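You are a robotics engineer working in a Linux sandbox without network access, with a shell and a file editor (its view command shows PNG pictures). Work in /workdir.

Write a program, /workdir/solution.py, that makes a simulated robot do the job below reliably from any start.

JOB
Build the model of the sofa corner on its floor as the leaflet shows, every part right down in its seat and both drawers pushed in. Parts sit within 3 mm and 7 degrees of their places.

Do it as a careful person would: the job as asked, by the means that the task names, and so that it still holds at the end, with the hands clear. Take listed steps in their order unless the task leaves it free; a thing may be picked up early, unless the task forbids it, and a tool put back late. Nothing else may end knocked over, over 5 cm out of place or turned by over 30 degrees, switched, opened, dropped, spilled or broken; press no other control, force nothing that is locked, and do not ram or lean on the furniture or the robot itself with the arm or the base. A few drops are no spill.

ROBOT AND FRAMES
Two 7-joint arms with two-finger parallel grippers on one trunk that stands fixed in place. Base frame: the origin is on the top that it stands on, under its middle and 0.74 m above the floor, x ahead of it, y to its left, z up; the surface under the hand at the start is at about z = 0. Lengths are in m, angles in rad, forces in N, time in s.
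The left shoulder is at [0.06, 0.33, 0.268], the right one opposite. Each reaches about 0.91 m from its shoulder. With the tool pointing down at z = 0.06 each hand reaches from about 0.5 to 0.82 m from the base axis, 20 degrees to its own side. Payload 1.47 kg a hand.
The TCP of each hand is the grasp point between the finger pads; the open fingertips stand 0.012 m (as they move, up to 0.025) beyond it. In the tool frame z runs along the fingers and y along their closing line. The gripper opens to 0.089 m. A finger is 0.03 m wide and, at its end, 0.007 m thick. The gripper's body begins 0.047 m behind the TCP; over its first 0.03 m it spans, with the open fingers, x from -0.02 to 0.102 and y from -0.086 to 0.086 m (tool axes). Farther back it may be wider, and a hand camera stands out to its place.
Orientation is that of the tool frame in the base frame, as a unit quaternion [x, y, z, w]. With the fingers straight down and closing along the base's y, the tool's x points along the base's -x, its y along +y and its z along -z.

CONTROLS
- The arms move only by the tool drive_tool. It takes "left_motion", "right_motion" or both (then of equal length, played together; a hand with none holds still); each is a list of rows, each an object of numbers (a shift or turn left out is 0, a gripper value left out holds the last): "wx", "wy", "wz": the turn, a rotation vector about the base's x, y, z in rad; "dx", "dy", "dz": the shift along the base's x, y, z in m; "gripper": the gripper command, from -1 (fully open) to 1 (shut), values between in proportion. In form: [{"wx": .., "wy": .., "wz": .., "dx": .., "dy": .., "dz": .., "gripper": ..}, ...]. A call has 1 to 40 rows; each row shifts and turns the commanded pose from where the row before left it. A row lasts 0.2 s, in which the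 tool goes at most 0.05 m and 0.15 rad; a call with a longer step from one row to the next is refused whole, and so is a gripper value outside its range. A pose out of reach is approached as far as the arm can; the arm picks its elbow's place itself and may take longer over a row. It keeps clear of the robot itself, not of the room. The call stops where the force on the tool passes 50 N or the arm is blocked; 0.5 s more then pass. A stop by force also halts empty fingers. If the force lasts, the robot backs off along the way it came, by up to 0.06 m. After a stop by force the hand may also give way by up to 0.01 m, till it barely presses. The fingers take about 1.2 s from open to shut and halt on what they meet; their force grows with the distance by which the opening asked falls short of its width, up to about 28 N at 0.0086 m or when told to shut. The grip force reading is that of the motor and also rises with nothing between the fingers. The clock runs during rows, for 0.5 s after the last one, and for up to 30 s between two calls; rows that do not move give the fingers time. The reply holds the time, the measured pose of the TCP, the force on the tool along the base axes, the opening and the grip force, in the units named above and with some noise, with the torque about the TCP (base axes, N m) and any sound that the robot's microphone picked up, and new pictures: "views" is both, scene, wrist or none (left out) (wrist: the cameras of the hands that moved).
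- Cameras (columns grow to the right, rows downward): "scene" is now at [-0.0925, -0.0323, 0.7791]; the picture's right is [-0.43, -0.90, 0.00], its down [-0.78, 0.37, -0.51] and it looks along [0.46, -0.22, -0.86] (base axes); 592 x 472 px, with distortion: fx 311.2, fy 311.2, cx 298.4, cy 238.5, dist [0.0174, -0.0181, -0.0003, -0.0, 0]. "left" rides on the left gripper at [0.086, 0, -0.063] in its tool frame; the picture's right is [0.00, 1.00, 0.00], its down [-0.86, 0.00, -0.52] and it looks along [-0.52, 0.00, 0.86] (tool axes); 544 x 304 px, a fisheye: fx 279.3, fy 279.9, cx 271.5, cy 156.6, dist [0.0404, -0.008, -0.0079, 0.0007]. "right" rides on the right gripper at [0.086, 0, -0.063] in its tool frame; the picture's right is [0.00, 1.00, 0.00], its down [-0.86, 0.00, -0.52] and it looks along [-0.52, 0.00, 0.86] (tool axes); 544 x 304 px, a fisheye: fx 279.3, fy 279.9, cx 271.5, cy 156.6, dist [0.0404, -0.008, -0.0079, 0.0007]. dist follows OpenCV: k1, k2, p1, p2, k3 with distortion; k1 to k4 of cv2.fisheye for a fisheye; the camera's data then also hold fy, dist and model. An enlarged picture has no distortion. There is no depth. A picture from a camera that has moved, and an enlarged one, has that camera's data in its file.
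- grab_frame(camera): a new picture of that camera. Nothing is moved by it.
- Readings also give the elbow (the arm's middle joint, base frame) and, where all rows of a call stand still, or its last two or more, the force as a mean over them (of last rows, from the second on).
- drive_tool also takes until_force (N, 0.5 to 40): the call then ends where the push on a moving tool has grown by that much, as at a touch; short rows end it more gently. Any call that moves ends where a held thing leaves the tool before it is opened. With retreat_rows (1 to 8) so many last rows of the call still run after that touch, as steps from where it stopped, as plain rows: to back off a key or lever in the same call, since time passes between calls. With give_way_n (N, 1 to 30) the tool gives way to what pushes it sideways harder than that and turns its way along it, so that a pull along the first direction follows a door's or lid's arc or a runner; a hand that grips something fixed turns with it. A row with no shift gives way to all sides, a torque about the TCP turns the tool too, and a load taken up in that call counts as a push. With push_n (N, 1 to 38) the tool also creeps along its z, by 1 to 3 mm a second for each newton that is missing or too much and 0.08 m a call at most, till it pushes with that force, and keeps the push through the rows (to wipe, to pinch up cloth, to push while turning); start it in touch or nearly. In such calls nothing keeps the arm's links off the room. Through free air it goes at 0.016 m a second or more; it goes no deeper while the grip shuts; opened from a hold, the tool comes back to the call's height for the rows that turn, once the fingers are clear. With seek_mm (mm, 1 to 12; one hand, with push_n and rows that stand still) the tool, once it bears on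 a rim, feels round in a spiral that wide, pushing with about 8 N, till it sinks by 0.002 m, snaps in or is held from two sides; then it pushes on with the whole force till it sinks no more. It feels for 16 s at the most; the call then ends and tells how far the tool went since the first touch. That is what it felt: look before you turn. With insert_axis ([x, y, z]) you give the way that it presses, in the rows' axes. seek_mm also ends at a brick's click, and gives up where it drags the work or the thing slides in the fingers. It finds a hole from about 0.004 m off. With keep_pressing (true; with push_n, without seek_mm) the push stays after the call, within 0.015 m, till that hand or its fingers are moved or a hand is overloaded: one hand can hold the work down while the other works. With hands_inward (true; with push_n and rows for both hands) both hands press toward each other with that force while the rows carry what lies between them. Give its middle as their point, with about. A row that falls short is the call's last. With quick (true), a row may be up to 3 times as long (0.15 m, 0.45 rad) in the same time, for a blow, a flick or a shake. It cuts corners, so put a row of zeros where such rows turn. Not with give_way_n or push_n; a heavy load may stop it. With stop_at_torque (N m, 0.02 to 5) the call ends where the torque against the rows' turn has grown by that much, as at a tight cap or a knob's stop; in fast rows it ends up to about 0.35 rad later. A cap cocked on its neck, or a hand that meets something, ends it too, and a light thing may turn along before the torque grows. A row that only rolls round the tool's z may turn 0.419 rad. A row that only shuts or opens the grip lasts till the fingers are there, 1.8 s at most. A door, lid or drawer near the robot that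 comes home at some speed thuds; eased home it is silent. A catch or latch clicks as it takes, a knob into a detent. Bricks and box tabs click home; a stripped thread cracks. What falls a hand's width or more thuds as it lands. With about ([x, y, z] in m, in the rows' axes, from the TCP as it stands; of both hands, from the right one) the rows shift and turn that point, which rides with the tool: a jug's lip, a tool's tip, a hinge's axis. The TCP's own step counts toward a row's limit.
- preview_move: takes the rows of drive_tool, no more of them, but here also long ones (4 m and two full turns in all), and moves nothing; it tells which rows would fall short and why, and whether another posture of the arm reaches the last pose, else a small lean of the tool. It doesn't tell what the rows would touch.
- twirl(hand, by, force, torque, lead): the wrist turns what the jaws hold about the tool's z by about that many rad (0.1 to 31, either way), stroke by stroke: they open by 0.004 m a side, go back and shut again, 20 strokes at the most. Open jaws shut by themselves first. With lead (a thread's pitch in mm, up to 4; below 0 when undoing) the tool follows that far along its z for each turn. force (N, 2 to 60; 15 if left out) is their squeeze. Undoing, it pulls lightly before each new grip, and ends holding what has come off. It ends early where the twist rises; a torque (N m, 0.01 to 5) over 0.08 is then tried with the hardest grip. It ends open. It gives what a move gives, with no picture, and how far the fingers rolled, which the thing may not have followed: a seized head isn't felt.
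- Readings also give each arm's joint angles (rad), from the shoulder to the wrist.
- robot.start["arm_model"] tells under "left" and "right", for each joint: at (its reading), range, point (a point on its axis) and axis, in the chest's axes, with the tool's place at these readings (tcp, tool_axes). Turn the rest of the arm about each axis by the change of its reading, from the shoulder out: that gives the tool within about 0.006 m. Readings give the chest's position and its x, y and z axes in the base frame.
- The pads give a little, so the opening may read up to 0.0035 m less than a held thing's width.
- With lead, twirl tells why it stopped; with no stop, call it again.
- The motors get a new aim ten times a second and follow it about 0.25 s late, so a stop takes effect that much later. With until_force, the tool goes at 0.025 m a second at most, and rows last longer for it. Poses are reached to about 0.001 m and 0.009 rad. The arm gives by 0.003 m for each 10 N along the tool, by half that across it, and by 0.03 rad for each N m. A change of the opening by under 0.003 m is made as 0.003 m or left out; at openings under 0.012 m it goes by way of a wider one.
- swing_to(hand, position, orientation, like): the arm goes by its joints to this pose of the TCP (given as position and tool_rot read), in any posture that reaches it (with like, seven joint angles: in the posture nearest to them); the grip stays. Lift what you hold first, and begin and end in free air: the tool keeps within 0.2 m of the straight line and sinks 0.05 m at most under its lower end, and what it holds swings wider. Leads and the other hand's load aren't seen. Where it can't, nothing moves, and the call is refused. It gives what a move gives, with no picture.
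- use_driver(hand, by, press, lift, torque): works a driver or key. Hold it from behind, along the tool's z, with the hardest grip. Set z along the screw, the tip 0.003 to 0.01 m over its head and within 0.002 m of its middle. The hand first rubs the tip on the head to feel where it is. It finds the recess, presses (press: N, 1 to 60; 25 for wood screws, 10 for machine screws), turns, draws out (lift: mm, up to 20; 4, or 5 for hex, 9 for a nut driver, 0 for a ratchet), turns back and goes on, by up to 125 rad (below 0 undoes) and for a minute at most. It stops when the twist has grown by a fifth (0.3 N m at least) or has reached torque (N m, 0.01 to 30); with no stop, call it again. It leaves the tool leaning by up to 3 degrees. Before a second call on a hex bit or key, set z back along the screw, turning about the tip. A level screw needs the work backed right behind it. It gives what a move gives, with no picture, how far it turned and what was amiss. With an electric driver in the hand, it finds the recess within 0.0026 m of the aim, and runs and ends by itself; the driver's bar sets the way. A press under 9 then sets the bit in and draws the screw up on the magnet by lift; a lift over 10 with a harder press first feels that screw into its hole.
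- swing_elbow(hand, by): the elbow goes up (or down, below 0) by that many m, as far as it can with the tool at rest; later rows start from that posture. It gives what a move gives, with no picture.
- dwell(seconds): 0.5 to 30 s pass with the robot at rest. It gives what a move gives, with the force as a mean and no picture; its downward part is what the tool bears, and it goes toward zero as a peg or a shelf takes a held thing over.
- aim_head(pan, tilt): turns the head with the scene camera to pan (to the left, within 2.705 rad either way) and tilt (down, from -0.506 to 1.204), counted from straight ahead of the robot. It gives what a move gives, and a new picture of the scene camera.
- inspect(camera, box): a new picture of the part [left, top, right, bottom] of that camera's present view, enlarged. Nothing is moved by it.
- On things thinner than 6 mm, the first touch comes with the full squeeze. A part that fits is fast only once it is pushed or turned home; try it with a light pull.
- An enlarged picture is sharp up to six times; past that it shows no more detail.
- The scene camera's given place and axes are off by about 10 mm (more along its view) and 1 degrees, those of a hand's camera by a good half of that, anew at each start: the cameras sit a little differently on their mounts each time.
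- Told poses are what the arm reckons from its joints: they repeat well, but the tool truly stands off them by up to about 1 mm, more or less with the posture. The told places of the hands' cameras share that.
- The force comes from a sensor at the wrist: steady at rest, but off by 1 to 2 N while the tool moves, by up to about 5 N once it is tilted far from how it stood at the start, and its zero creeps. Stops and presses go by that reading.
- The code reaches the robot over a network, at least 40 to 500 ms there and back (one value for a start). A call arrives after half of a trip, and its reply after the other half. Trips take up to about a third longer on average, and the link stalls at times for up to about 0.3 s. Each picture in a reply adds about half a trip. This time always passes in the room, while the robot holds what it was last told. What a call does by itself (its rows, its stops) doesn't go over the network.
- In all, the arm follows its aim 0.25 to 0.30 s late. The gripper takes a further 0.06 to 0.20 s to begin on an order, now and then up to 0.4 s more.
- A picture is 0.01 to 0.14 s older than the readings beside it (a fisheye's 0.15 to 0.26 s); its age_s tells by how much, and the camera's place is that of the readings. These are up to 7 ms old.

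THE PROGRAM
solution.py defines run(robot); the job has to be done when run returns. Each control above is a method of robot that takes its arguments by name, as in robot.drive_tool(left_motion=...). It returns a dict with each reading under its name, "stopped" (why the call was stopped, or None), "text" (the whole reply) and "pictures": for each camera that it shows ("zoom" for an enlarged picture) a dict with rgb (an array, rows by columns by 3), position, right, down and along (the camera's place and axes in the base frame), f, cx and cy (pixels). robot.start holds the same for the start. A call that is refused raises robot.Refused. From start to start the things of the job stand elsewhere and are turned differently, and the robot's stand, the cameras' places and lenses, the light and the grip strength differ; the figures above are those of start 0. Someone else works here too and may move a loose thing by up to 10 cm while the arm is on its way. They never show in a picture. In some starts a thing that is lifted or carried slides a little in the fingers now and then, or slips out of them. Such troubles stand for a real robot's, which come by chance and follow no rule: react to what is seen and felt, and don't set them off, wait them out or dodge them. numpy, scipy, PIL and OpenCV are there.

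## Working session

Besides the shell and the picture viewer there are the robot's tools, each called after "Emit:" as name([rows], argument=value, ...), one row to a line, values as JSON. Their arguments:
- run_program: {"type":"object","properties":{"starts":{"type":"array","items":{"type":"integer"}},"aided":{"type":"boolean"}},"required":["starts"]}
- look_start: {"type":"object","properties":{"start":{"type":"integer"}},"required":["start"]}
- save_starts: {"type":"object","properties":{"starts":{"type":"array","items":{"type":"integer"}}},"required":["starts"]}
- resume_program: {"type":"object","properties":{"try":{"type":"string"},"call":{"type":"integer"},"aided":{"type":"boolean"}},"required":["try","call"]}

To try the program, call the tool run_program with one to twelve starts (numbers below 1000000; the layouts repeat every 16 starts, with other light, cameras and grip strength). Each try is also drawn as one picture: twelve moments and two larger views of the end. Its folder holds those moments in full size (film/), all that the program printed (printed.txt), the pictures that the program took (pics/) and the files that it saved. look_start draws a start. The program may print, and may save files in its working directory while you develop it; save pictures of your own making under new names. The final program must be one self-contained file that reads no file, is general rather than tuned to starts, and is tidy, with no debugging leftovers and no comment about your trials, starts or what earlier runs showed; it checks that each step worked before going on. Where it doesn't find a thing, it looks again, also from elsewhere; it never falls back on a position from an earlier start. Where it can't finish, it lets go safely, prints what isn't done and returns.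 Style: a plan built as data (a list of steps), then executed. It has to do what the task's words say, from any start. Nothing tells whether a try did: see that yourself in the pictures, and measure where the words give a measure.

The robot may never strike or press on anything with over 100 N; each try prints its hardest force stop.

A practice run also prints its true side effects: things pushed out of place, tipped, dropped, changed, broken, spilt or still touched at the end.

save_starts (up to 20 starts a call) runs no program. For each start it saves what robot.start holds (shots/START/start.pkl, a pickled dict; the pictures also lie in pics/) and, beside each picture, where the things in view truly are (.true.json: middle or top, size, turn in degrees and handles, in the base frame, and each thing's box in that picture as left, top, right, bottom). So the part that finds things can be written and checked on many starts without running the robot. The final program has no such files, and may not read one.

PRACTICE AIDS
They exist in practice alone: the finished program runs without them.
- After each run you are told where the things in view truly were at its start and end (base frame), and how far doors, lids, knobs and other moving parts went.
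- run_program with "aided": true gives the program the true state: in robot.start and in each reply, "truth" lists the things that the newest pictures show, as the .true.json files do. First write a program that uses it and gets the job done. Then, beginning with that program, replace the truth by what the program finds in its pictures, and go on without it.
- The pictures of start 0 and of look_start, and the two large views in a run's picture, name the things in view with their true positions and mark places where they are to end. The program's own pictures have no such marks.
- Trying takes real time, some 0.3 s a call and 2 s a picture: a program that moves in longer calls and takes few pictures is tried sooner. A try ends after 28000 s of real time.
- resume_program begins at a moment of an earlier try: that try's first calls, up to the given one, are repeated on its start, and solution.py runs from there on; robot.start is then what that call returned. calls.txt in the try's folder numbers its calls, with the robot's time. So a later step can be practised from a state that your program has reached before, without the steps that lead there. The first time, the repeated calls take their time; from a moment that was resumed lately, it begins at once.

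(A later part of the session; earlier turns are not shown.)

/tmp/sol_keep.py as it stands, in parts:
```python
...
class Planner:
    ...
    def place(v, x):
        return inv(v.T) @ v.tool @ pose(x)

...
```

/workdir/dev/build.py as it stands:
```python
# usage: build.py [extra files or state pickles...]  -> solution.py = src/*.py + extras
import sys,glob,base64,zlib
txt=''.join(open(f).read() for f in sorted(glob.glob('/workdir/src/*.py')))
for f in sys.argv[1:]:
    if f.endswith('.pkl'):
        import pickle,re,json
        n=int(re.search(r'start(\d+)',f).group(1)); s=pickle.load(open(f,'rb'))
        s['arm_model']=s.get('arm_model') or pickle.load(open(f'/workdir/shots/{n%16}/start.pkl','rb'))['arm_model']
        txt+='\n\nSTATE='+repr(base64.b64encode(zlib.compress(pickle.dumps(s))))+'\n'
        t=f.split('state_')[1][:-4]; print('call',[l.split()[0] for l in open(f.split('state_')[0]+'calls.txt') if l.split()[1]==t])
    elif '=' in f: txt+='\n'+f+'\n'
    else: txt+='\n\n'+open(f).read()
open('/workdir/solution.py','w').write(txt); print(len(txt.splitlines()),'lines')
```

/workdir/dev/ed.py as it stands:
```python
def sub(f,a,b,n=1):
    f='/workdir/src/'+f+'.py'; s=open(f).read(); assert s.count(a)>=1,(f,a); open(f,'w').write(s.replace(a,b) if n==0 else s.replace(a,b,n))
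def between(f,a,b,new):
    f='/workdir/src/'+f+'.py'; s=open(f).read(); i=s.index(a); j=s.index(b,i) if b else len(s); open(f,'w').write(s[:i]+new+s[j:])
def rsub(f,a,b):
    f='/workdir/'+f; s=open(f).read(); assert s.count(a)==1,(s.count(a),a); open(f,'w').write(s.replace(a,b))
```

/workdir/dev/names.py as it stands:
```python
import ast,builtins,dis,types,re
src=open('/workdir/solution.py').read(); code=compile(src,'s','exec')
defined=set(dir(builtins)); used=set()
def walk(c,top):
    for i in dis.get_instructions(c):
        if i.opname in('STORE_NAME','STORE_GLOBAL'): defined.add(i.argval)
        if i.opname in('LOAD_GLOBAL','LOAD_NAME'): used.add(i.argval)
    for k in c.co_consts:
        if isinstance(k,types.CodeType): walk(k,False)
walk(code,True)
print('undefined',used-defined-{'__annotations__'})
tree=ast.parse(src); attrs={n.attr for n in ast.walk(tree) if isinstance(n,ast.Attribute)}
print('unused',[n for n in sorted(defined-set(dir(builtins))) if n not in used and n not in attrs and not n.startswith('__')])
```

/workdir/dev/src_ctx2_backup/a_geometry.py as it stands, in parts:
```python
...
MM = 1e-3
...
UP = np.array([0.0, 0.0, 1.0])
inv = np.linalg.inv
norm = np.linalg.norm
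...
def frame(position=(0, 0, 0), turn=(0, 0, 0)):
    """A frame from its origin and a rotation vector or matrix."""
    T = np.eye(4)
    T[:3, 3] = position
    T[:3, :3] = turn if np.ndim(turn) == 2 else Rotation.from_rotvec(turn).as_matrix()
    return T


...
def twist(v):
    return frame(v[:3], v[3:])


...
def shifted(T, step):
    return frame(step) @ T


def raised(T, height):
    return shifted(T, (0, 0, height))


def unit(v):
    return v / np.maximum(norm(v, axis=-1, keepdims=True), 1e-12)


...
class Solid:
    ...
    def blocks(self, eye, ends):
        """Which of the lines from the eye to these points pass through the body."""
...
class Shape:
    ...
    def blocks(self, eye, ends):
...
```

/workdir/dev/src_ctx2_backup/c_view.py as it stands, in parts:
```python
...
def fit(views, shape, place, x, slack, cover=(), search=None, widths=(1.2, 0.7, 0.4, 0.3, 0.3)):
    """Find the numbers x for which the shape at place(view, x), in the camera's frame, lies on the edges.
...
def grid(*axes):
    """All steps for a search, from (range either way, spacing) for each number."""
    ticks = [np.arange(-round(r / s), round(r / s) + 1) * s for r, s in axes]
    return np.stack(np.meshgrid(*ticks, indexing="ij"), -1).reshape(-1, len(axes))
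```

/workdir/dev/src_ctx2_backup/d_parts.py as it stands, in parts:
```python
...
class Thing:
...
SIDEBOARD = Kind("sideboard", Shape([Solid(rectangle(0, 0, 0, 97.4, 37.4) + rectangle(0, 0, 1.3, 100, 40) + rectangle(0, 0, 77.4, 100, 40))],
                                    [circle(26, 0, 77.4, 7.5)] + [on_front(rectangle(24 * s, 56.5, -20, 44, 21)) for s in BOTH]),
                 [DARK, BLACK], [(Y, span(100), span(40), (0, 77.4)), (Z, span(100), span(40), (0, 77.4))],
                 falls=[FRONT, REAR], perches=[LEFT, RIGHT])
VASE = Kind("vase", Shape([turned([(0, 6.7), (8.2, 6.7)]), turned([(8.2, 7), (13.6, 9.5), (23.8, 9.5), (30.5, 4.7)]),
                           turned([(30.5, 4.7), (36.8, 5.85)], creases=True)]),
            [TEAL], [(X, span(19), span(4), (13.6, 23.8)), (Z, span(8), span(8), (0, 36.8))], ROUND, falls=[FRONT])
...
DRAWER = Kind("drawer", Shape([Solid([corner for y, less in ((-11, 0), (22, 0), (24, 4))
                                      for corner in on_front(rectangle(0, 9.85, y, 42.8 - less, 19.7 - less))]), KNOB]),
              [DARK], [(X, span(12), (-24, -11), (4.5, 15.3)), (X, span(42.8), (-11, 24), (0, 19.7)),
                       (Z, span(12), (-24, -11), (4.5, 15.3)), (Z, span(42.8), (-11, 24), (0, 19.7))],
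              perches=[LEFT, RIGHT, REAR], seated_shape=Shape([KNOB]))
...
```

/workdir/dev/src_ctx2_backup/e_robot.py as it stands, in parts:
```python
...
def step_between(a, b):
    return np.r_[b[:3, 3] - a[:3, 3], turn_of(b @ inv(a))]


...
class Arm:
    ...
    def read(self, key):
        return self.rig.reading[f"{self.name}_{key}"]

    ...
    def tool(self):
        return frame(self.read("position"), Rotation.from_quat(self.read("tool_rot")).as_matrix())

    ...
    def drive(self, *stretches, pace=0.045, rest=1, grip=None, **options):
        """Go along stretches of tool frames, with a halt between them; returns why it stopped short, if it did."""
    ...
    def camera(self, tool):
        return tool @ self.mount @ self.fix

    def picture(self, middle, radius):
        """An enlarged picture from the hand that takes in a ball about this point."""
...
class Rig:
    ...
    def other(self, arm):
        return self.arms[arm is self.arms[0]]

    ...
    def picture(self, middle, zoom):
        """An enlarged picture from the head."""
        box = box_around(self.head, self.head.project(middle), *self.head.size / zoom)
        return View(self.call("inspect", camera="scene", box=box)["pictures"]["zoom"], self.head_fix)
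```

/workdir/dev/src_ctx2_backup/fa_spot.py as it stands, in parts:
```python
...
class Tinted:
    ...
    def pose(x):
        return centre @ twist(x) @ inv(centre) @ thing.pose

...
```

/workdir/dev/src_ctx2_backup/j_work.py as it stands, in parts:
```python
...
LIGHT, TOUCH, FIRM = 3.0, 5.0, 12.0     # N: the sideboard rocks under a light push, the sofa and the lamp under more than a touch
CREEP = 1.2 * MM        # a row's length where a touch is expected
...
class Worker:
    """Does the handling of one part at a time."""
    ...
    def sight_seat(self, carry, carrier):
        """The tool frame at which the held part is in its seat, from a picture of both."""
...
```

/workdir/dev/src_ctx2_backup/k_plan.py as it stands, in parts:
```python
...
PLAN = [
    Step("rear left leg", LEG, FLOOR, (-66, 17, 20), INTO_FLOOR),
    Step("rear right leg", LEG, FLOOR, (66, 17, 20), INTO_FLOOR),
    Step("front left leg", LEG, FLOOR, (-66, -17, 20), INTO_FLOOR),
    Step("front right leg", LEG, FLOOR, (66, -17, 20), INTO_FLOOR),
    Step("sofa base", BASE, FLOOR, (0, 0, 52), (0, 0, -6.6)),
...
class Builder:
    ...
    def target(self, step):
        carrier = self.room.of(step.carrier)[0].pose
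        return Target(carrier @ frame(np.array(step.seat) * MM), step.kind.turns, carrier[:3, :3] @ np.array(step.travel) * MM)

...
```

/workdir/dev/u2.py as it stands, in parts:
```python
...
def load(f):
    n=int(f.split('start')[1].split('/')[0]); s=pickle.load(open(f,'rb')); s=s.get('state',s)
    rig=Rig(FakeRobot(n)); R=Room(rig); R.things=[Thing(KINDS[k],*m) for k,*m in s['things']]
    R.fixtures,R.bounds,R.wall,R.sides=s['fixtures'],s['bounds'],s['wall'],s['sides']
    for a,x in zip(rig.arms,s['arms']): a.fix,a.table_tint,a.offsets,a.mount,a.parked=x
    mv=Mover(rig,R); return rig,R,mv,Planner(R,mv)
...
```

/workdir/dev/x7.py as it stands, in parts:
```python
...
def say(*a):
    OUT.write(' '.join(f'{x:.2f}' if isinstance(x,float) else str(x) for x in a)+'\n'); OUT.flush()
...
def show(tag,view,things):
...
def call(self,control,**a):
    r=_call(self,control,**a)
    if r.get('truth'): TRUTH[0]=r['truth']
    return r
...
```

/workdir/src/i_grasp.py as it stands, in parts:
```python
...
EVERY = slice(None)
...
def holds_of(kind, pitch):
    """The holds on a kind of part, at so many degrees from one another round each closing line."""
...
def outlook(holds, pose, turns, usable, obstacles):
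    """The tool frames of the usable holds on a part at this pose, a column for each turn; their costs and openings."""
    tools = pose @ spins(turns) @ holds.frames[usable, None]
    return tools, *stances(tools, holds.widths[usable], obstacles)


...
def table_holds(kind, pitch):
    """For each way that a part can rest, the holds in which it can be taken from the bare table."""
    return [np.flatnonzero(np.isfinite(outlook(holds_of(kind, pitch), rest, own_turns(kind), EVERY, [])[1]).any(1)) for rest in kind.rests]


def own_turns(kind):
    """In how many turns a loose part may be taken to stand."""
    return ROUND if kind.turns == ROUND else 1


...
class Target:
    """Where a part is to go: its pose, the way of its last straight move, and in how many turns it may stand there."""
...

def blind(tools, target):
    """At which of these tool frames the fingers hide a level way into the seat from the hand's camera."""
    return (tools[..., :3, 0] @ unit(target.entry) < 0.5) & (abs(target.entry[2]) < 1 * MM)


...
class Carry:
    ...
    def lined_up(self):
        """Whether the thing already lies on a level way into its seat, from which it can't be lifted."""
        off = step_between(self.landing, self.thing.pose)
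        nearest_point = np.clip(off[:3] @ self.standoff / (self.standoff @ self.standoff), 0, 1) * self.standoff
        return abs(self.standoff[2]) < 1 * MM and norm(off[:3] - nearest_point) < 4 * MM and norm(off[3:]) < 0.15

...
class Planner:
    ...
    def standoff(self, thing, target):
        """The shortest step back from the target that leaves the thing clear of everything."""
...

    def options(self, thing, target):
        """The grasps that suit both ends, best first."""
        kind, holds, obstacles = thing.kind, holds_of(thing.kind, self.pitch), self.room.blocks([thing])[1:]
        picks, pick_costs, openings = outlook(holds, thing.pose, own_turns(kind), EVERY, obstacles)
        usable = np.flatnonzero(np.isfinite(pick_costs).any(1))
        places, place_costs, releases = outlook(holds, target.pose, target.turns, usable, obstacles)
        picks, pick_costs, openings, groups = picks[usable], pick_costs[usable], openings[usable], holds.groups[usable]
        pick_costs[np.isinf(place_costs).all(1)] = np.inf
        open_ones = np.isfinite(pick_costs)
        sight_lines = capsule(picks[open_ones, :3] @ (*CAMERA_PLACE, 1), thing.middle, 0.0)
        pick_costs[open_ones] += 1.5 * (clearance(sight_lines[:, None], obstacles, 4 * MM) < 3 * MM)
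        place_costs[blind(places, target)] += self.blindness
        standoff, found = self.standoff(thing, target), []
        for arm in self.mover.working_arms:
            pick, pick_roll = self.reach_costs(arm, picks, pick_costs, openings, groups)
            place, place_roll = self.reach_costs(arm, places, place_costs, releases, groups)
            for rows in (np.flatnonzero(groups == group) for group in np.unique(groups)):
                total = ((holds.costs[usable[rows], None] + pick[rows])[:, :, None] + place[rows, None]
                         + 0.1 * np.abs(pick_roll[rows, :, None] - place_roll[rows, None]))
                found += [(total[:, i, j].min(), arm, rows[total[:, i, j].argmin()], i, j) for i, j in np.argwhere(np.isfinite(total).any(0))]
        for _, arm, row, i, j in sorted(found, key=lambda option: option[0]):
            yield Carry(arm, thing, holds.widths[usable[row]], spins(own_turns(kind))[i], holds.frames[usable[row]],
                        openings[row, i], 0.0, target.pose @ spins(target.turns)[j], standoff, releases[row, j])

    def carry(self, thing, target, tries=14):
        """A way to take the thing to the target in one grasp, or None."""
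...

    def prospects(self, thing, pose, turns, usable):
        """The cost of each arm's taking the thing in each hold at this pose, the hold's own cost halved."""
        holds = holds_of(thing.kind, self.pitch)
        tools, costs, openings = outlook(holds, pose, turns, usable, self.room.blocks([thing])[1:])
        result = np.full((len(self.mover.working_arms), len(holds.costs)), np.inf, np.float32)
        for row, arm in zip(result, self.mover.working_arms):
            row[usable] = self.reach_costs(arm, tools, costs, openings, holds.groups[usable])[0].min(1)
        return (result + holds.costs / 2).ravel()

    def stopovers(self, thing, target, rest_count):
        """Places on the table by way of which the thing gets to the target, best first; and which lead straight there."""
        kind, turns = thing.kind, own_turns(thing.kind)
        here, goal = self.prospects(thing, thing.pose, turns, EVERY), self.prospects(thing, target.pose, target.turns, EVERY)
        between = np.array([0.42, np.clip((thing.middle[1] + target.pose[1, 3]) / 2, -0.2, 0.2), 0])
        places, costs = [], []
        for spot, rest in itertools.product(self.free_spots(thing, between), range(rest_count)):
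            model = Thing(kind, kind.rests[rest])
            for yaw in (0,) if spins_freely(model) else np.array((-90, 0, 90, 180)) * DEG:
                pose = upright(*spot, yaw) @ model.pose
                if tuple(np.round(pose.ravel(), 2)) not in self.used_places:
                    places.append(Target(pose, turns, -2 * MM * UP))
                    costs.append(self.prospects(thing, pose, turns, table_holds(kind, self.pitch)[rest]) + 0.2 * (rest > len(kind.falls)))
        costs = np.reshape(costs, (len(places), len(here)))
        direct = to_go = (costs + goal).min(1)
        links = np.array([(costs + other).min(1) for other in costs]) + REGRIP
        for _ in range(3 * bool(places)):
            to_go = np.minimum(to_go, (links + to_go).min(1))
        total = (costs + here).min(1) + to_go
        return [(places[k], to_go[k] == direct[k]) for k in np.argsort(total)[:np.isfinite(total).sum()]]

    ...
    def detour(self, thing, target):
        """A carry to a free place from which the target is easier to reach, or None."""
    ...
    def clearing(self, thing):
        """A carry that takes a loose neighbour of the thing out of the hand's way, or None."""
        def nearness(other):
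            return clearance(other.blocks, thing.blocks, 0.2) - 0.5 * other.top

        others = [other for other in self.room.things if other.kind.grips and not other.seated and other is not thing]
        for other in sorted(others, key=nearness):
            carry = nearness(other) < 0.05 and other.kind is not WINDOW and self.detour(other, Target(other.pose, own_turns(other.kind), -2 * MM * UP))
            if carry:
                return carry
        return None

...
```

```bash
cd /workdir && python - <<'E'
exec(open('/workdir/dev/ed.py').read())
sub('i_grasp','''        kind, holds, obstacles = thing.kind, holds_of(thing.kind, self.pitch), self.room.blocks([thing])[1:]
        picks, pick_costs, openings = outlook(holds, thing.pose, own_turns(kind), EVERY, obstacles)
        usable = np.flatnonzero(np.isfinite(pick_costs).any(1))
        places, place_costs, releases = outlook(holds, target.pose, target.turns, usable, obstacles)
''','''        kind, holds, obstacles = thing.kind, holds_of(thing.kind, self.pitch), self.room.blocks([thing])[1:]
        picks, pick_costs, openings = self.outlook(thing, standing_place(kind, thing.pose), EVERY)
        usable = np.flatnonzero(np.isfinite(pick_costs).any(1))
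        places, place_costs, releases = self.outlook(thing, target, usable)
''')
sub('i_grasp','''        place_costs[blind(places, target)] += self.blindness
''','')
sub('i_grasp','''def blind(tools, target):
    """At which of these tool frames the fingers hide a level way into the seat from the hand's camera."""
    return (tools[..., :3, 0] @ unit(target.entry) < 0.5) & (abs(target.entry[2]) < 1 * MM)
''','''def standing_place(kind, pose):
    return Target(pose, own_turns(kind), -2 * MM * UP)
''')
sub('i_grasp','''    def options(self, thing, target):''','''    def outlook(self, thing, place, usable):
        """The outlook at a place. On a level way into a seat, the camera has to be ahead of the fingers to see it."""
        holds, obstacles = holds_of(thing.kind, self.pitch), self.room.blocks([thing])[1:]
        tools, costs, openings = outlook(holds, place.pose, place.turns, usable, obstacles)
        if is_level(place.entry):
            costs[tools[..., :3, 0] @ unit(place.entry) < 0.5] += self.blindness
        return tools, costs, openings

    def options(self, thing, target):''')
sub('i_grasp','''    def prospects(self, thing, pose, turns, usable):
        """The cost of each arm's taking the thing in each hold at this pose, the hold's own cost halved."""
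        holds = holds_of(thing.kind, self.pitch)
        tools, costs, openings = outlook(holds, pose, turns, usable, self.room.blocks([thing])[1:])
''','''    def prospects(self, thing, place, usable):
        """The cost of each arm's taking the thing in each hold at this place, the hold's own cost halved."""
        holds = holds_of(thing.kind, self.pitch)
        tools, costs, openings = self.outlook(thing, place, usable)
''')
sub('i_grasp','''        kind, turns = thing.kind, own_turns(thing.kind)
        here, goal = self.prospects(thing, thing.pose, turns, EVERY), self.prospects(thing, target.pose, target.turns, EVERY)
''','''        kind = thing.kind
        here, goal = self.prospects(thing, standing_place(kind, thing.pose), EVERY), self.prospects(thing, target, EVERY)
''')
sub('i_grasp','''                    places.append(Target(pose, turns, -2 * MM * UP))
                    costs.append(self.prospects(thing, pose, turns, table_holds(kind, self.pitch)[rest]) + 0.2 * (rest > len(kind.falls)))
''','''                    places.append(standing_place(kind, pose))
                    costs.append(self.prospects(thing, places[-1], table_holds(kind, self.pitch)[rest]) + 0.2 * (rest > len(kind.falls)))
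''')
sub('i_grasp','''self.detour(other, Target(other.pose, own_turns(other.kind), -2 * MM * UP))''','''self.detour(other, standing_place(other.kind, other.pose))''')
sub('i_grasp','''        return abs(self.standoff[2]) < 1 * MM and norm''','''        return is_level(self.standoff) and norm''')
sub('a_geometry','''def unit(v):''','''def is_level(step):
    return abs(step[2]) < 0.1 * norm(step)


def unit(v):''')
E
cat > dev/x14.py <<'E'
# drawer experiments with a reduced plan
PLAN[:]=[s for s in PLAN if s.kind in (SIDEBOARD,VASE,DRAWER)]
_insert=Worker.insert
def tr(name):
    t=TRUTH[0] or []
    t=t['things'] if isinstance(t,dict) and 'things' in t else t
    return [ (np.array(x.get('middle') or x.get('top'))*1e3,x.get('turn_deg',x.get('turn'))) for x in t if isinstance(x,dict) and name in x.get('name','')]
def rock(self,carry,carrier,base):
    arm,thing=carry.arm,carry.thing
    view=arm.picture(carry.landing[:3,3],0.11)
    thing.pose=view.tool@inv(carry.hold)
    steps=grid((0,1),(9*MM,0.5*MM),*[(0,1)]*4)
    cover=self.room.cover([carrier,thing])
    r=fit([view],carrier.kind.shape,lambda v,x:inv(v.T)@base@twist(x),np.zeros(6),np.array([1,6,0.5,2,2,10])*MM,cover,(steps,0.011,0.6*MM))
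    show('rock',view,[Thing(carrier.kind,base@twist(r.x)),thing])
    return r
def insert(self,carry,carrier,entry):
    if not is_level(entry): return _insert(self,carry,carrier,entry)
    arm,way,depth=carry.arm,unit(entry),norm(entry)
    side=np.cross(way,UP)
    L=lambda v:np.array([v[:3]@side,v[:3]@way,v[2]])*1e3
    goal=self.sight_seat(carry,carrier)
    start=arm.aim
    top=carrier.pose@frame((-24*MM,-5.5*MM,77.4*MM))@carry.hold
    over=raised(top,8*MM)
    arm.drive(raised(start,over[2,3]-start[2,3]),over)
    zs=[]
    for k,(pace,f) in enumerate(((0.6,2),(1.2,3),(0.6,2))):
        arm.drive(raised(top,3*MM),rest=2)
        f0=arm.force
        st=arm.drive(raised(top,-3*MM),pace=pace*MM,rest=0,until_force=f)
        zs.append(arm.tool[2,3]-top[2,3])
        a=(zs[-1]*1e3,arm.force-f0)
        arm.rig.call('dwell',seconds=0.5)
        say('touch',bool(st),*a,'then',(arm.tool[2,3]-top[2,3])*1e3,arm.force-f0, 'turn',step_between(top,arm.tool)[3:]*1e3)
    say('goal z vs reckoned',(goal[2,3]-(carry.landing@carry.hold)[2,3])*1e3)
    z=(carry.landing@carry.hold)[2,3]+zs[-1]
    arm.drive(over,raised(start,over[2,3]-start[2,3]),start,rest=2)
    def sight():
        g=self.sight_seat(carry,carrier); base=g@inv(carry.hold)@inv(carry.landing)@carrier.pose
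        g=g.copy(); g[2,3]=z
        return g,base
    goal,base=sight()
    tests=[(0,0.5),(0,0),(0,-0.5),(0,1.0),(0.8,0.3),(-0.8,0.3),(0,-1.0),(0,1.6),(0,0.3)]
    for dx,dz in tests:
        aim=shifted(goal,(dx*side+dz*UP)*MM)
        arm.drive(shifted(aim,-entry-10*MM*way),shifted(aim,-entry-3*MM*way),rest=2)
        pre=L(step_between(goal,arm.tool)); f0=arm.force
        st=arm.drive(shifted(aim,-entry+6*MM*way),pace=CREEP,rest=2,until_force=LIGHT)
        r=rock(self,carry,carrier,base)
        say('poke',dx,dz,'pre',pre,'at',L(step_between(goal,arm.tool)),step_between(goal,arm.tool)[3:]*1e3,bool(st),'F',L(arm.force-f0)/1e3,'rock',r.x[[0,1,2,5]]*1e3,r.match)
        if (dx,dz)==tests[-1]: break
        arm.drive(shifted(arm.aim,-(depth+10*MM-(goal[:3,3]-arm.tool[:3,3])@way)*way),pace=0.004,rest=2)
        goal,base=sight()
    for d in (14,24,33,38):
        st=arm.drive(shifted(goal,-entry+d*MM*way),pace=CREEP,rest=2,until_force=LIGHT)
        r=rock(self,carry,carrier,base)
        say('deep',d,'at',L(step_between(goal,arm.tool)),step_between(goal,arm.tool)[3:]*1e3,bool(st),'F',L(arm.force-f0)/1e3,'rock',r.x[[0,1,2,5]]*1e3,r.match)
    say('truth',tr('drawer'),tr('sideboard'))
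    return True
Worker.insert=insert
E
python dev/build.py dev/x7.py dev/x14.py && python dev/names.py; python - <<'E'
import json,glob
f=glob.glob('/workdir/shots/3/**/*scene*.true.json',recursive=True)[0]
d=json.load(open(f)); print(type(d), str(d)[:700])
E
```

```text
2630 lines
undefined {'STATE'}
unused ['run']
<class 'dict'> {'time_s': 0.0, 'things': [{'name': 'model sofa leg', 'centre': [0.446, 0.23, 0.02], 'size': [0.013, 0.013, 0.039], 'yaw': 29.0, 'tilt': 0, 'foot_top_z': [0.0, 0.039], 'box': [204, 210, 210, 219]}, {'name': 'model sofa leg', 'centre': [0.079, 0.167, 0.02], 'size': [0.013, 0.013, 0.039], 'yaw': 50.0, 'tilt': 0, 'foot_top_z': [0.0, 0.039], 'box': [223, 324, 230, 330]}, {'name': 'model sofa leg', 'centre': [0.121, 0.23, 0.02], 'size': [0.013, 0.013, 0.039], 'yaw': -71.0, 'tilt': 0, 'foot_top_z': [0.0, 0.039], 'box': [199, 311, 207, 318]}, {'name': 'model sofa leg', 'centre': [0.449, 0.315, 0.02], 'size': [0.013, 0.013, 0.039], 'yaw': 83.0, 'tilt': 0, 'foot_top_z': [0.0, 0.039], 'box': [177, 213
```

```bash
cd /workdir && python - <<'E'
exec(open('/workdir/dev/ed.py').read())
rsub('dev/x14.py',"(np.array(x.get('middle') or x.get('top'))*1e3,x.get('turn_deg',x.get('turn')))","(x.get('centre'),x.get('yaw'),x.get('tilt'))")
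E
python dev/build.py dev/x7.py dev/x14.py
```

```text
2630 lines
```

Emit:
run_program(starts=[31,33,34,37,38,39,40,42], aided=true)

```text
start 31: the program ran to its end; ended at 629 s after 438 calls; force stops 0; side effects: none; picture: runs/041_start31/film.png
truly, at the start (base frame, m): model sofa leg middle [0.096, -0.07, 0.02], turned -23.0 degrees; model sofa leg middle [0.073, 0.064, 0.02], turned 39.0 degrees; model sofa leg middle [0.111, 0.014, 0.02], turned 48.0 degrees; model sofa leg middle [0.143, -0.091, 0.02], turned -84.0 degrees; model sofa base middle [0.07, 0.16, 0.012], turned 166.0 degrees; model seat pad middle [0.217, 0.293, 0.007], turned 132.0 degrees; model armrest middle [0.376, 0.25, 0.016], turned -141.0 degrees; model seat pad middle [0.312, 0.115, 0.007], turned 49.0 degrees; model armrest middle [0.342, 0.348, 0.016], turned -40.0 degrees; model sofa back middle [0.538, 0.201, 0.025], turned 7.0 degrees; model table trestle middle [0.306, -0.387, 0.025], turned -76.0 degrees; model table trestle middle [0.195, -0.445, 0.025], turned -78.0 degrees; model table top middle [0.124, -0.196, 0.005], turned -117.0 degrees; model lamp stand middle [0.545, -0.616, 0.056], turned 179.0 degrees; model lampshade middle [0.395, -0.622, 0.014], turned -44.0 degrees; model sideboard middle [0.476, -0.266, 0.039], turned -101.0 degrees
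truly, at the end (base frame, m): model sofa leg middle [0.096, -0.07, 0.02], turned -23.0 degrees; model sofa leg middle [0.073, 0.064, 0.02], turned 39.0 degrees; model sofa leg middle [0.111, 0.014, 0.02], turned 48.0 degrees; model sofa leg middle [0.143, -0.091, 0.02], turned -84.0 degrees; model sofa base middle [0.07, 0.16, 0.012], turned 166.0 degrees; model seat pad middle [0.217, 0.293, 0.007], turned 132.0 degrees; model armrest middle [0.376, 0.25, 0.016], turned -141.0 degrees; model seat pad middle [0.312, 0.115, 0.007], turned 49.0 degrees; model armrest middle [0.342, 0.348, 0.016], turned -40.0 degrees; model sofa back middle [0.538, 0.201, 0.025], turned 7.0 degrees; model table trestle middle [0.306, -0.387, 0.025], turned -76.0 degrees; model table trestle middle [0.195, -0.445, 0.025], turned -78.0 degrees; model table top middle [0.124, -0.196, 0.005], turned -117.0 degrees; model lamp stand middle [0.545, -0.616, 0.056], turned 179.0 degrees; model lampshade middle [0.395, -0.622, 0.014], turned -44.0 degrees; model sideboard middle [0.49, -0.211, 0.039], turned -105.0 degrees
left 5 [0.4  0.21 0.32 0.24 0.22]
right 5 [0.34 0.13 0.12 0.11 0.37]
sideboard: the sideboard could not be gripped.
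Stopped: no sideboard is to be seen.
808 s
Not done: sideboard, vase, left drawer, right drawer.

start 33: the program ran to its end; ended at 1056 s after 670 calls; force stops 0; side effects: none; picture: runs/041_start33/film.png
truly, at the start (base frame, m): model sofa leg middle [0.365, 0.152, 0.02], turned 170.0 degrees; model sofa leg middle [0.13, -0.056, 0.02], turned -151.0 degrees; model sofa leg middle [0.468, -0.131, 0.02], turned 126.0 degrees; model sofa leg middle [0.136, -0.169, 0.02], turned 99.0 degrees; model sofa base middle [0.295, 0.036, 0.012], turned -87.0 degrees; model seat pad middle [0.093, 0.2, 0.007], turned 69.0 degrees; model armrest middle [0.106, 0.047, 0.016], turned -70.0 degrees; model seat pad middle [0.375, 0.001, 0.007], turned -104.0 degrees; model armrest middle [0.165, 0.129, 0.016], turned -11.0 degrees; model sofa back middle [0.328, 0.291, 0.025], turned -14.0 degrees; model table trestle middle [0.149, -0.384, 0.025], turned -95.0 degrees; model table trestle middle [0.173, -0.517, 0.025], turned -103.0 degrees; model table top middle [0.301, -0.503, 0.005], turned 94.0 degrees; model lamp stand middle [0.238, -0.767, 0.056], turned -54.0 degrees; model lampshade middle [0.03, -0.573, 0.014], turned -107.0 degrees; model sideboard middle [0.387, -0.513, 0.039], turned -97.0 degrees
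truly, at the end (base frame, m): model sofa leg middle [0.365, 0.152, 0.02], turned 170.0 degrees; model sofa leg middle [0.13, -0.056, 0.02], turned -151.0 degrees; model sofa leg middle [0.468, -0.131, 0.02], turned 126.0 degrees; model sofa leg middle [0.136, -0.169, 0.02], turned 99.0 degrees; model sofa base middle [0.295, 0.036, 0.012], turned -87.0 degrees; model seat pad middle [0.093, 0.2, 0.007], turned 69.0 degrees; model armrest middle [0.106, 0.047, 0.016], turned -70.0 degrees; model seat pad middle [0.375, 0.001, 0.007], turned -104.0 degrees; model armrest middle [0.165, 0.129, 0.016], turned -11.0 degrees; model sofa back middle [0.328, 0.291, 0.025], turned -14.0 degrees; model table trestle middle [0.149, -0.384, 0.025], turned -95.0 degrees; model table trestle middle [0.173, -0.517, 0.025], turned -103.0 degrees; model table top middle [0.301, -0.503, 0.005], turned 94.0 degrees; model lamp stand middle [0.238, -0.767, 0.056], turned -54.0 degrees; model lampshade middle [0.03, -0.573, 0.014], turned -107.0 degrees; model sideboard middle [0.358, -0.371, 0.068], turned -82.0 degrees
left 5 [0.16 0.35 0.34 0.37 0.22]
right 5 [0.23 0.34 0.17 0.36 0.15]
left drawer: the sideboard doesn't look as it did.
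vase: it needs a closer look.
sideboard: it needs a closer look.
Stopped: no sideboard is to be seen.
1232 s
Not done: sideboard, vase, left drawer, right drawer.

start 34: the program ran to its end; ended at 1513 s after 776 calls; force stops 0; side effects: none; picture: runs/041_start34/film.png
truly, at the start (base frame, m): model sofa leg middle [0.078, 0.147, 0.02], turned 157.0 degrees; model sofa leg middle [0.338, 0.259, 0.02], turned 160.0 degrees; model sofa leg middle [0.388, 0.183, 0.02], turned 52.0 degrees; model sofa leg middle [0.326, 0.184, 0.02], turned -147.0 degrees; model sofa base middle [0.3, 0.032, 0.012], turned -88.0 degrees; model seat pad middle [0.382, -0.023, 0.007], turned -175.0 degrees; model armrest middle [0.153, -0.075, 0.016], turned -153.0 degrees; model seat pad middle [0.549, 0.0, 0.007], turned 9.0 degrees; model armrest middle [0.397, 0.045, 0.016], turned -106.0 degrees; model sofa back middle [0.552, 0.144, 0.025], turned -161.0 degrees; model table trestle middle [0.116, -0.428, 0.025], turned -94.0 degrees; model table trestle middle [0.215, -0.559, 0.025], turned -123.0 degrees; model table top middle [0.109, -0.51, 0.005], turned -135.0 degrees; model lamp stand middle [0.59, -0.668, 0.056], turned 77.0 degrees; model lampshade middle [0.162, -0.623, 0.014], turned -169.0 degrees; model sideboard middle [0.344, -0.514, 0.039], turned -28.0 degrees
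truly, at the end (base frame, m): model sofa leg middle [0.078, 0.147, 0.02], turned 157.0 degrees; model sofa leg middle [0.338, 0.259, 0.02], turned 160.0 degrees; model sofa leg middle [0.388, 0.183, 0.02], turned 52.0 degrees; model sofa leg middle [0.326, 0.184, 0.02], turned -147.0 degrees; model sofa base middle [0.3, 0.032, 0.012], turned -88.0 degrees; model seat pad middle [0.382, -0.023, 0.007], turned -175.0 degrees; model armrest middle [0.153, -0.075, 0.016], turned -153.0 degrees; model seat pad middle [0.549, 0.0, 0.007], turned 9.0 degrees; model armrest middle [0.397, 0.045, 0.016], turned -106.0 degrees; model sofa back middle [0.552, 0.144, 0.025], turned -161.0 degrees; model table trestle middle [0.116, -0.428, 0.025], turned -94.0 degrees; model table trestle middle [0.215, -0.559, 0.025], turned -123.0 degrees; model table top middle [0.109, -0.51, 0.005], turned -135.0 degrees; model lamp stand middle [0.59, -0.668, 0.056], turned 77.0 degrees; model lampshade middle [0.162, -0.623, 0.014], turned -169.0 degrees; model sideboard middle [0.366, -0.373, 0.059], turned -90.0 degrees
left 5 [0.72 0.35 0.32 0.4  0.49]
right 5 [0.36 0.25 0.2  0.21 0.22]
left drawer: the sideboard doesn't look as it did.
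vase: it needs a closer look.
vase: the vase is not where it was seen.
vase: the vase is not where it was seen.
right drawer: the sideboard doesn't look as it did.
right drawer: the drawer is not clearly seen in its seat.
1020 s
The model is built.

start 37: the program ran to its end; ended at 1047 s after 723 calls; force stops 0; side effects: none; picture: runs/041_start37/film.png
truly, at the start (base frame, m): model sofa leg middle [0.227, 0.218, 0.02], turned -65.0 degrees; model sofa leg middle [0.112, -0.18, 0.02], turned 147.0 degrees; model sofa leg middle [0.046, -0.182, 0.02], turned -52.0 degrees; model sofa base middle [0.413, 0.233, 0.012], turned 156.0 degrees; model seat pad middle [0.425, -0.188, 0.007], turned 154.0 degrees; model armrest middle [0.122, 0.11, 0.016], turned 60.0 degrees; model seat pad middle [0.248, 0.021, 0.007], turned -133.0 degrees; model armrest middle [0.299, -0.061, 0.016], turned -56.0 degrees; model sofa back middle [0.376, 0.062, 0.025], turned -104.0 degrees; model table trestle middle [0.177, -0.526, 0.025], turned -68.0 degrees; model table trestle middle [0.177, -0.609, 0.025], turned -79.0 degrees; model table top middle [0.032, -0.531, 0.005], turned -64.0 degrees; model lamp stand middle [0.146, -0.687, 0.056], turned 134.0 degrees; model lampshade middle [0.421, -0.486, 0.014], turned -96.0 degrees; model sideboard middle [0.27, -0.552, 0.039], turned -176.0 degrees; model drawer middle [0.271, -0.687, 0.01], turned 113.0 degrees
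truly, at the end (base frame, m): model sofa leg middle [0.227, 0.218, 0.02], turned -65.0 degrees; model sofa leg middle [0.112, -0.18, 0.02], turned 147.0 degrees; model sofa leg middle [0.046, -0.182, 0.02], turned -52.0 degrees; model sofa leg middle [0.082, 0.027, 0.02], turned 98.0 degrees; model sofa base middle [0.413, 0.233, 0.012], turned 156.0 degrees; model seat pad middle [0.425, -0.188, 0.007], turned 154.0 degrees; model armrest middle [0.122, 0.11, 0.016], turned 60.0 degrees; model seat pad middle [0.248, 0.021, 0.007], turned -133.0 degrees; model armrest middle [0.299, -0.061, 0.016], turned -56.0 degrees; model sofa back middle [0.376, 0.062, 0.025], turned -104.0 degrees; model table trestle middle [0.177, -0.526, 0.025], turned -68.0 degrees; model table trestle middle [0.177, -0.609, 0.025], turned -79.0 degrees; model table top middle [0.032, -0.531, 0.005], turned -64.0 degrees; model lamp stand middle [0.146, -0.687, 0.056], turned 134.0 degrees; model lampshade middle [0.421, -0.486, 0.014], turned -96.0 degrees; model sideboard middle [0.316, -0.422, 0.059], turned -90.0 degrees
left 5 [0.08 0.32 0.45 0.29 0.29]
right 4 [0.56 0.38 0.13 0.37]
left drawer: the sideboard doesn't look as it did.
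vase: it needs a closer look.
sideboard: it needs a closer look.
Stopped: no vase is to be seen.
853 s
Not done: vase, left drawer, right drawer.

start 38: the program ran to its end; ended at 1900 s after 1130 calls; force stops 0; side effects: none; picture: runs/041_start38/film.png
truly, at the start (base frame, m): model sofa leg middle [0.27, 0.158, 0.02], turned 45.0 degrees; model sofa leg middle [0.145, -0.235, 0.02], turned -125.0 degrees; model sofa leg middle [0.138, 0.037, 0.02], turned -139.0 degrees; model sofa leg middle [0.355, 0.197, 0.02], turned 74.0 degrees; model sofa base middle [0.31, 0.043, 0.012], turned -85.0 degrees; model seat pad middle [0.561, 0.125, 0.007], turned -34.0 degrees; model armrest middle [0.233, 0.24, 0.016], turned 50.0 degrees; model seat pad middle [0.505, 0.038, 0.007], turned -162.0 degrees; model armrest middle [0.321, 0.209, 0.016], turned -2.0 degrees; model sofa back middle [0.408, 0.074, 0.025], turned -104.0 degrees; model table trestle middle [0.13, -0.41, 0.025], turned -76.0 degrees; model table trestle middle [0.224, -0.524, 0.025], turned -85.0 degrees; model table top middle [0.355, -0.512, 0.005], turned -113.0 degrees; model lamp stand middle [0.115, -0.524, 0.056], turned -11.0 degrees; model lampshade middle [0.159, -0.694, 0.014], turned 142.0 degrees; model sideboard middle [0.271, -0.658, 0.039], turned -80.0 degrees
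truly, at the end (base frame, m): model sofa leg middle [0.27, 0.158, 0.02], turned 45.0 degrees; model sofa leg middle [0.145, -0.235, 0.02], turned -125.0 degrees; model sofa leg middle [0.138, 0.037, 0.02], turned -139.0 degrees; model sofa leg middle [0.355, 0.197, 0.02], turned 74.0 degrees; model sofa base middle [0.31, 0.043, 0.012], turned -85.0 degrees; model seat pad middle [0.561, 0.125, 0.007], turned -34.0 degrees; model armrest middle [0.233, 0.24, 0.016], turned 50.0 degrees; model seat pad middle [0.505, 0.038, 0.007], turned -162.0 degrees; model armrest middle [0.321, 0.209, 0.016], turned -2.0 degrees; model sofa back middle [0.408, 0.074, 0.025], turned -104.0 degrees; model table trestle middle [0.13, -0.41, 0.025], turned -76.0 degrees; model table trestle middle [0.224, -0.524, 0.025], turned -85.0 degrees; model table top middle [0.355, -0.512, 0.005], turned -113.0 degrees; model lamp stand middle [0.115, -0.524, 0.056], turned -11.0 degrees; model lampshade middle [0.159, -0.694, 0.014], turned 142.0 degrees; model sideboard middle [0.392, -0.376, 0.05], turned -98.0 degrees
left 5 [0.15 0.09 0.16 0.18 0.13]
right 5 [0.91 0.2  0.4  0.22 0.32]
right drawer: the drawer has shifted in the fingers.
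right drawer: the drawer could not be reached without a touch.
left drawer: it needs a closer look.
vase: it needs a closer look.
sideboard: it needs a closer look.
sideboard: the sideboard is not where it was seen.
Stopped: no sideboard is to be seen.
1576 s
Not done: sideboard, vase, left drawer, right drawer.

start 39: the program ran to its end; ended at 1858 s after 959 calls; force stops 0; side effects: none; picture: runs/041_start39/film.png
truly, at the start (base frame, m): model sofa leg middle [0.132, 0.116, 0.02], turned -154.0 degrees; model sofa leg middle [0.066, 0.191, 0.02], turned -37.0 degrees; model sofa leg middle [0.361, 0.408, 0.02], turned 96.0 degrees; model sofa leg middle [0.291, 0.448, 0.02], turned -87.0 degrees; model sofa base middle [0.312, 0.247, 0.012], turned -105.0 degrees; model seat pad middle [0.472, 0.45, 0.007], turned -102.0 degrees; model armrest middle [0.23, 0.389, 0.016], turned 135.0 degrees; model seat pad middle [0.464, 0.115, 0.007], turned 88.0 degrees; model armrest middle [0.361, 0.475, 0.016], turned 30.0 degrees; model sofa back middle [0.541, 0.295, 0.025], turned -142.0 degrees; model table trestle middle [0.128, -0.142, 0.025], turned -92.0 degrees; model table trestle middle [0.185, -0.335, 0.025], turned -69.0 degrees; model table top middle [0.307, -0.302, 0.005], turned -83.0 degrees; model lamp stand middle [0.1, -0.427, 0.056], turned -54.0 degrees; model lampshade middle [0.254, -0.481, 0.014], turned -132.0 degrees; model sideboard middle [0.394, -0.325, 0.039], turned -100.0 degrees
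truly, at the end (base frame, m): model sofa leg middle [0.132, 0.116, 0.02], turned -154.0 degrees; model sofa leg middle [0.066, 0.191, 0.02], turned -37.0 degrees; model sofa leg middle [0.361, 0.408, 0.02], turned 96.0 degrees; model sofa leg middle [0.291, 0.448, 0.02], turned -87.0 degrees; model sofa base middle [0.312, 0.247, 0.012], turned -105.0 degrees; model seat pad middle [0.472, 0.45, 0.007], turned -102.0 degrees; model armrest middle [0.23, 0.389, 0.016], turned 135.0 degrees; model seat pad middle [0.464, 0.115, 0.007], turned 88.0 degrees; model armrest middle [0.361, 0.475, 0.016], turned 30.0 degrees; model sofa back middle [0.541, 0.295, 0.025], turned -142.0 degrees; model table trestle middle [0.128, -0.142, 0.025], turned -92.0 degrees; model table trestle middle [0.185, -0.335, 0.025], turned -69.0 degrees; model table top middle [0.307, -0.302, 0.005], turned -83.0 degrees; model lamp stand middle [0.1, -0.427, 0.056], turned -54.0 degrees; model lampshade middle [0.254, -0.481, 0.014], turned -132.0 degrees; model sideboard middle [0.366, -0.171, 0.059], turned -90.0 degrees
left 5 [0.31 0.2  0.35 0.12 0.23]
right 5 [0.65 0.36 0.31 0.81 0.5 ]
vase: the right hand can't carry the vase that way.
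vase: the vase needs another grasp.
left drawer: the sideboard doesn't look as it did.
left drawer: the sideboard doesn't look as it did.
vase: it needs a closer look.
sideboard: it needs a closer look.
left drawer: the sideboard doesn't look as it did.
vase: it needs a closer look.
vase: the vase can't be taken as it was seen.
vase: the vase can't be taken as it was seen.
vase: the vase can't be taken as it was seen.
vase: the vase can't be taken as it was seen.
vase: the vase is not where it was seen.
vase: the vase needs another grasp.
vase: the vase needs another grasp.
vase: the vase is not where it was seen.
Stopped: the vase could not be put in its seat.
1634 s
Not done: vase, left drawer, right drawer.

start 40: the program ran to its end; ended at 1174 s after 725 calls; force stops 0; side effects: none; picture: runs/041_start40/film.png
truly, at the start (base frame, m): model sofa leg middle [0.17, 0.207, 0.02], turned 166.0 degrees; model sofa leg middle [0.496, -0.056, 0.02], turned 74.0 degrees; model sofa leg middle [0.165, -0.001, 0.02], turned 58.0 degrees; model sofa leg middle [0.336, -0.034, 0.02], turned 161.0 degrees; model sofa base middle [0.32, 0.089, 0.012], turned 66.0 degrees; model seat pad middle [0.459, 0.136, 0.007], turned 93.0 degrees; model armrest middle [0.16, 0.116, 0.016], turned -22.0 degrees; model seat pad middle [0.477, -0.152, 0.007], turned 1.0 degrees; model armrest middle [0.456, 0.219, 0.016], turned 19.0 degrees; model sofa back middle [0.567, 0.027, 0.025], turned -74.0 degrees; model table trestle middle [0.235, -0.47, 0.025], turned -77.0 degrees; model table trestle middle [0.159, -0.467, 0.025], turned -54.0 degrees; model table top middle [0.379, -0.538, 0.005], turned -90.0 degrees; model lamp stand middle [0.291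, -0.567, 0.056], turned -53.0 degrees; model lampshade middle [0.214, -0.618, 0.014], turned 13.0 degrees; model sideboard middle [0.114, -0.592, 0.039], turned -100.0 degrees
truly, at the end (base frame, m): model sofa leg middle [0.17, 0.207, 0.02], turned 166.0 degrees; model sofa leg middle [0.496, -0.056, 0.02], turned 74.0 degrees; model sofa leg middle [0.165, -0.001, 0.02], turned 58.0 degrees; model sofa leg middle [0.336, -0.034, 0.02], turned 161.0 degrees; model sofa base middle [0.32, 0.089, 0.012], turned 66.0 degrees; model seat pad middle [0.459, 0.136, 0.007], turned 93.0 degrees; model armrest middle [0.16, 0.116, 0.016], turned -22.0 degrees; model seat pad middle [0.477, -0.152, 0.007], turned 1.0 degrees; model armrest middle [0.456, 0.219, 0.016], turned 19.0 degrees; model sofa back middle [0.567, 0.027, 0.025], turned -74.0 degrees; model table trestle middle [0.235, -0.47, 0.025], turned -77.0 degrees; model table trestle middle [0.159, -0.467, 0.025], turned -54.0 degrees; model table top middle [0.379, -0.538, 0.005], turned -90.0 degrees; model lamp stand middle [0.291, -0.567, 0.056], turned -53.0 degrees; model lampshade middle [0.214, -0.618, 0.014], turned 13.0 degrees; model sideboard middle [0.366, -0.372, 0.059], turned -90.0 degrees
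left 5 [0.16 0.22 0.09 0.13 0.13]
right 4 [0.62 0.29 0.48 0.38]
sideboard: the sideboard is not where it was seen.
left drawer: the sideboard doesn't look as it did.
vase: it needs a closer look.
sideboard: it needs a closer look.
Stopped: no vase is to be seen.
868 s
Not done: vase, left drawer, right drawer.

start 42: the program ran to its end; ended at 1713 s after 917 calls; force stops 0; side effects: none; picture: runs/041_start42/film.png
truly, at the start (base frame, m): model sofa leg middle [0.063, -0.155, 0.02], turned 144.0 degrees; model sofa leg middle [0.151, -0.295, 0.006], turned 125.0 degrees; model sofa leg middle [0.421, 0.041, 0.02], turned 147.0 degrees; model sofa leg middle [0.108, 0.111, 0.02], turned 60.0 degrees; model sofa base middle [0.34, 0.08, 0.012], turned -92.0 degrees; model seat pad middle [0.445, 0.187, 0.007], turned -106.0 degrees; model armrest middle [0.347, 0.23, 0.016], turned 27.0 degrees; model seat pad middle [0.475, -0.251, 0.007], turned -67.0 degrees; model armrest middle [0.171, 0.205, 0.016], turned 137.0 degrees; model sofa back middle [0.479, 0.024, 0.025], turned 80.0 degrees; model table trestle middle [0.115, -0.404, 0.025], turned -94.0 degrees; model table trestle middle [0.194, -0.55, 0.025], turned -78.0 degrees; model table top middle [0.297, -0.508, 0.005], turned -97.0 degrees; model lamp stand middle [0.409, -0.779, 0.056], turned 57.0 degrees; model lampshade middle [0.141, -0.706, 0.014], turned 153.0 degrees; model sideboard middle [0.1, -0.571, 0.039], turned 70.0 degrees
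truly, at the end (base frame, m): model sofa leg middle [0.063, -0.155, 0.02], turned 144.0 degrees; model sofa leg middle [0.151, -0.295, 0.006], turned 125.0 degrees; model sofa leg middle [0.421, 0.041, 0.02], turned 147.0 degrees; model sofa leg middle [0.108, 0.111, 0.02], turned 60.0 degrees; model sofa base middle [0.34, 0.08, 0.012], turned -92.0 degrees; model seat pad middle [0.445, 0.187, 0.007], turned -106.0 degrees; model armrest middle [0.347, 0.23, 0.016], turned 27.0 degrees; model seat pad middle [0.475, -0.251, 0.007], turned -67.0 degrees; model armrest middle [0.171, 0.205, 0.016], turned 137.0 degrees; model sofa back middle [0.479, 0.024, 0.025], turned 80.0 degrees; model table trestle middle [0.115, -0.404, 0.025], turned -94.0 degrees; model table trestle middle [0.194, -0.55, 0.025], turned -78.0 degrees; model table top middle [0.297, -0.508, 0.005], turned -97.0 degrees; model lamp stand middle [0.409, -0.779, 0.056], turned 57.0 degrees; model lampshade middle [0.141, -0.706, 0.014], turned 153.0 degrees; model sideboard middle [0.1, -0.571, 0.039], turned 70.0 degrees
left 5 [0.27 0.43 0.1  0.46 0.26]
right 5 [11.44  0.83  1.99  0.24]
The right hand's camera could not be set right; that hand stays idle.
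sideboard: the sideboard can't be taken as it was seen.
sideboard: the sideboard can't be taken as it was seen.
sideboard: the sideboard can't be taken as it was seen.
sideboard: the sideboard can't be taken as it was seen.
sideboard: the sideboard can't be taken as it was seen.
sideboard: the sideboard can't be taken as it was seen.
sideboard: the sideboard can't be taken as it was seen.
sideboard: the sideboard can't be taken as it was seen.
sideboard: the sideboard can't be taken as it was seen.
sideboard: the sideboard can't be taken as it was seen.
sideboard: the sideboard can't be taken as it was seen.
sideboard: the sideboard can't be taken as it was seen.
sideboard: the sideboard can't be taken as it was seen.
Stopped: the sideboard could not be put in its seat.
2415 s
Not done: sideboard, vase, left drawer, right drawer.
```

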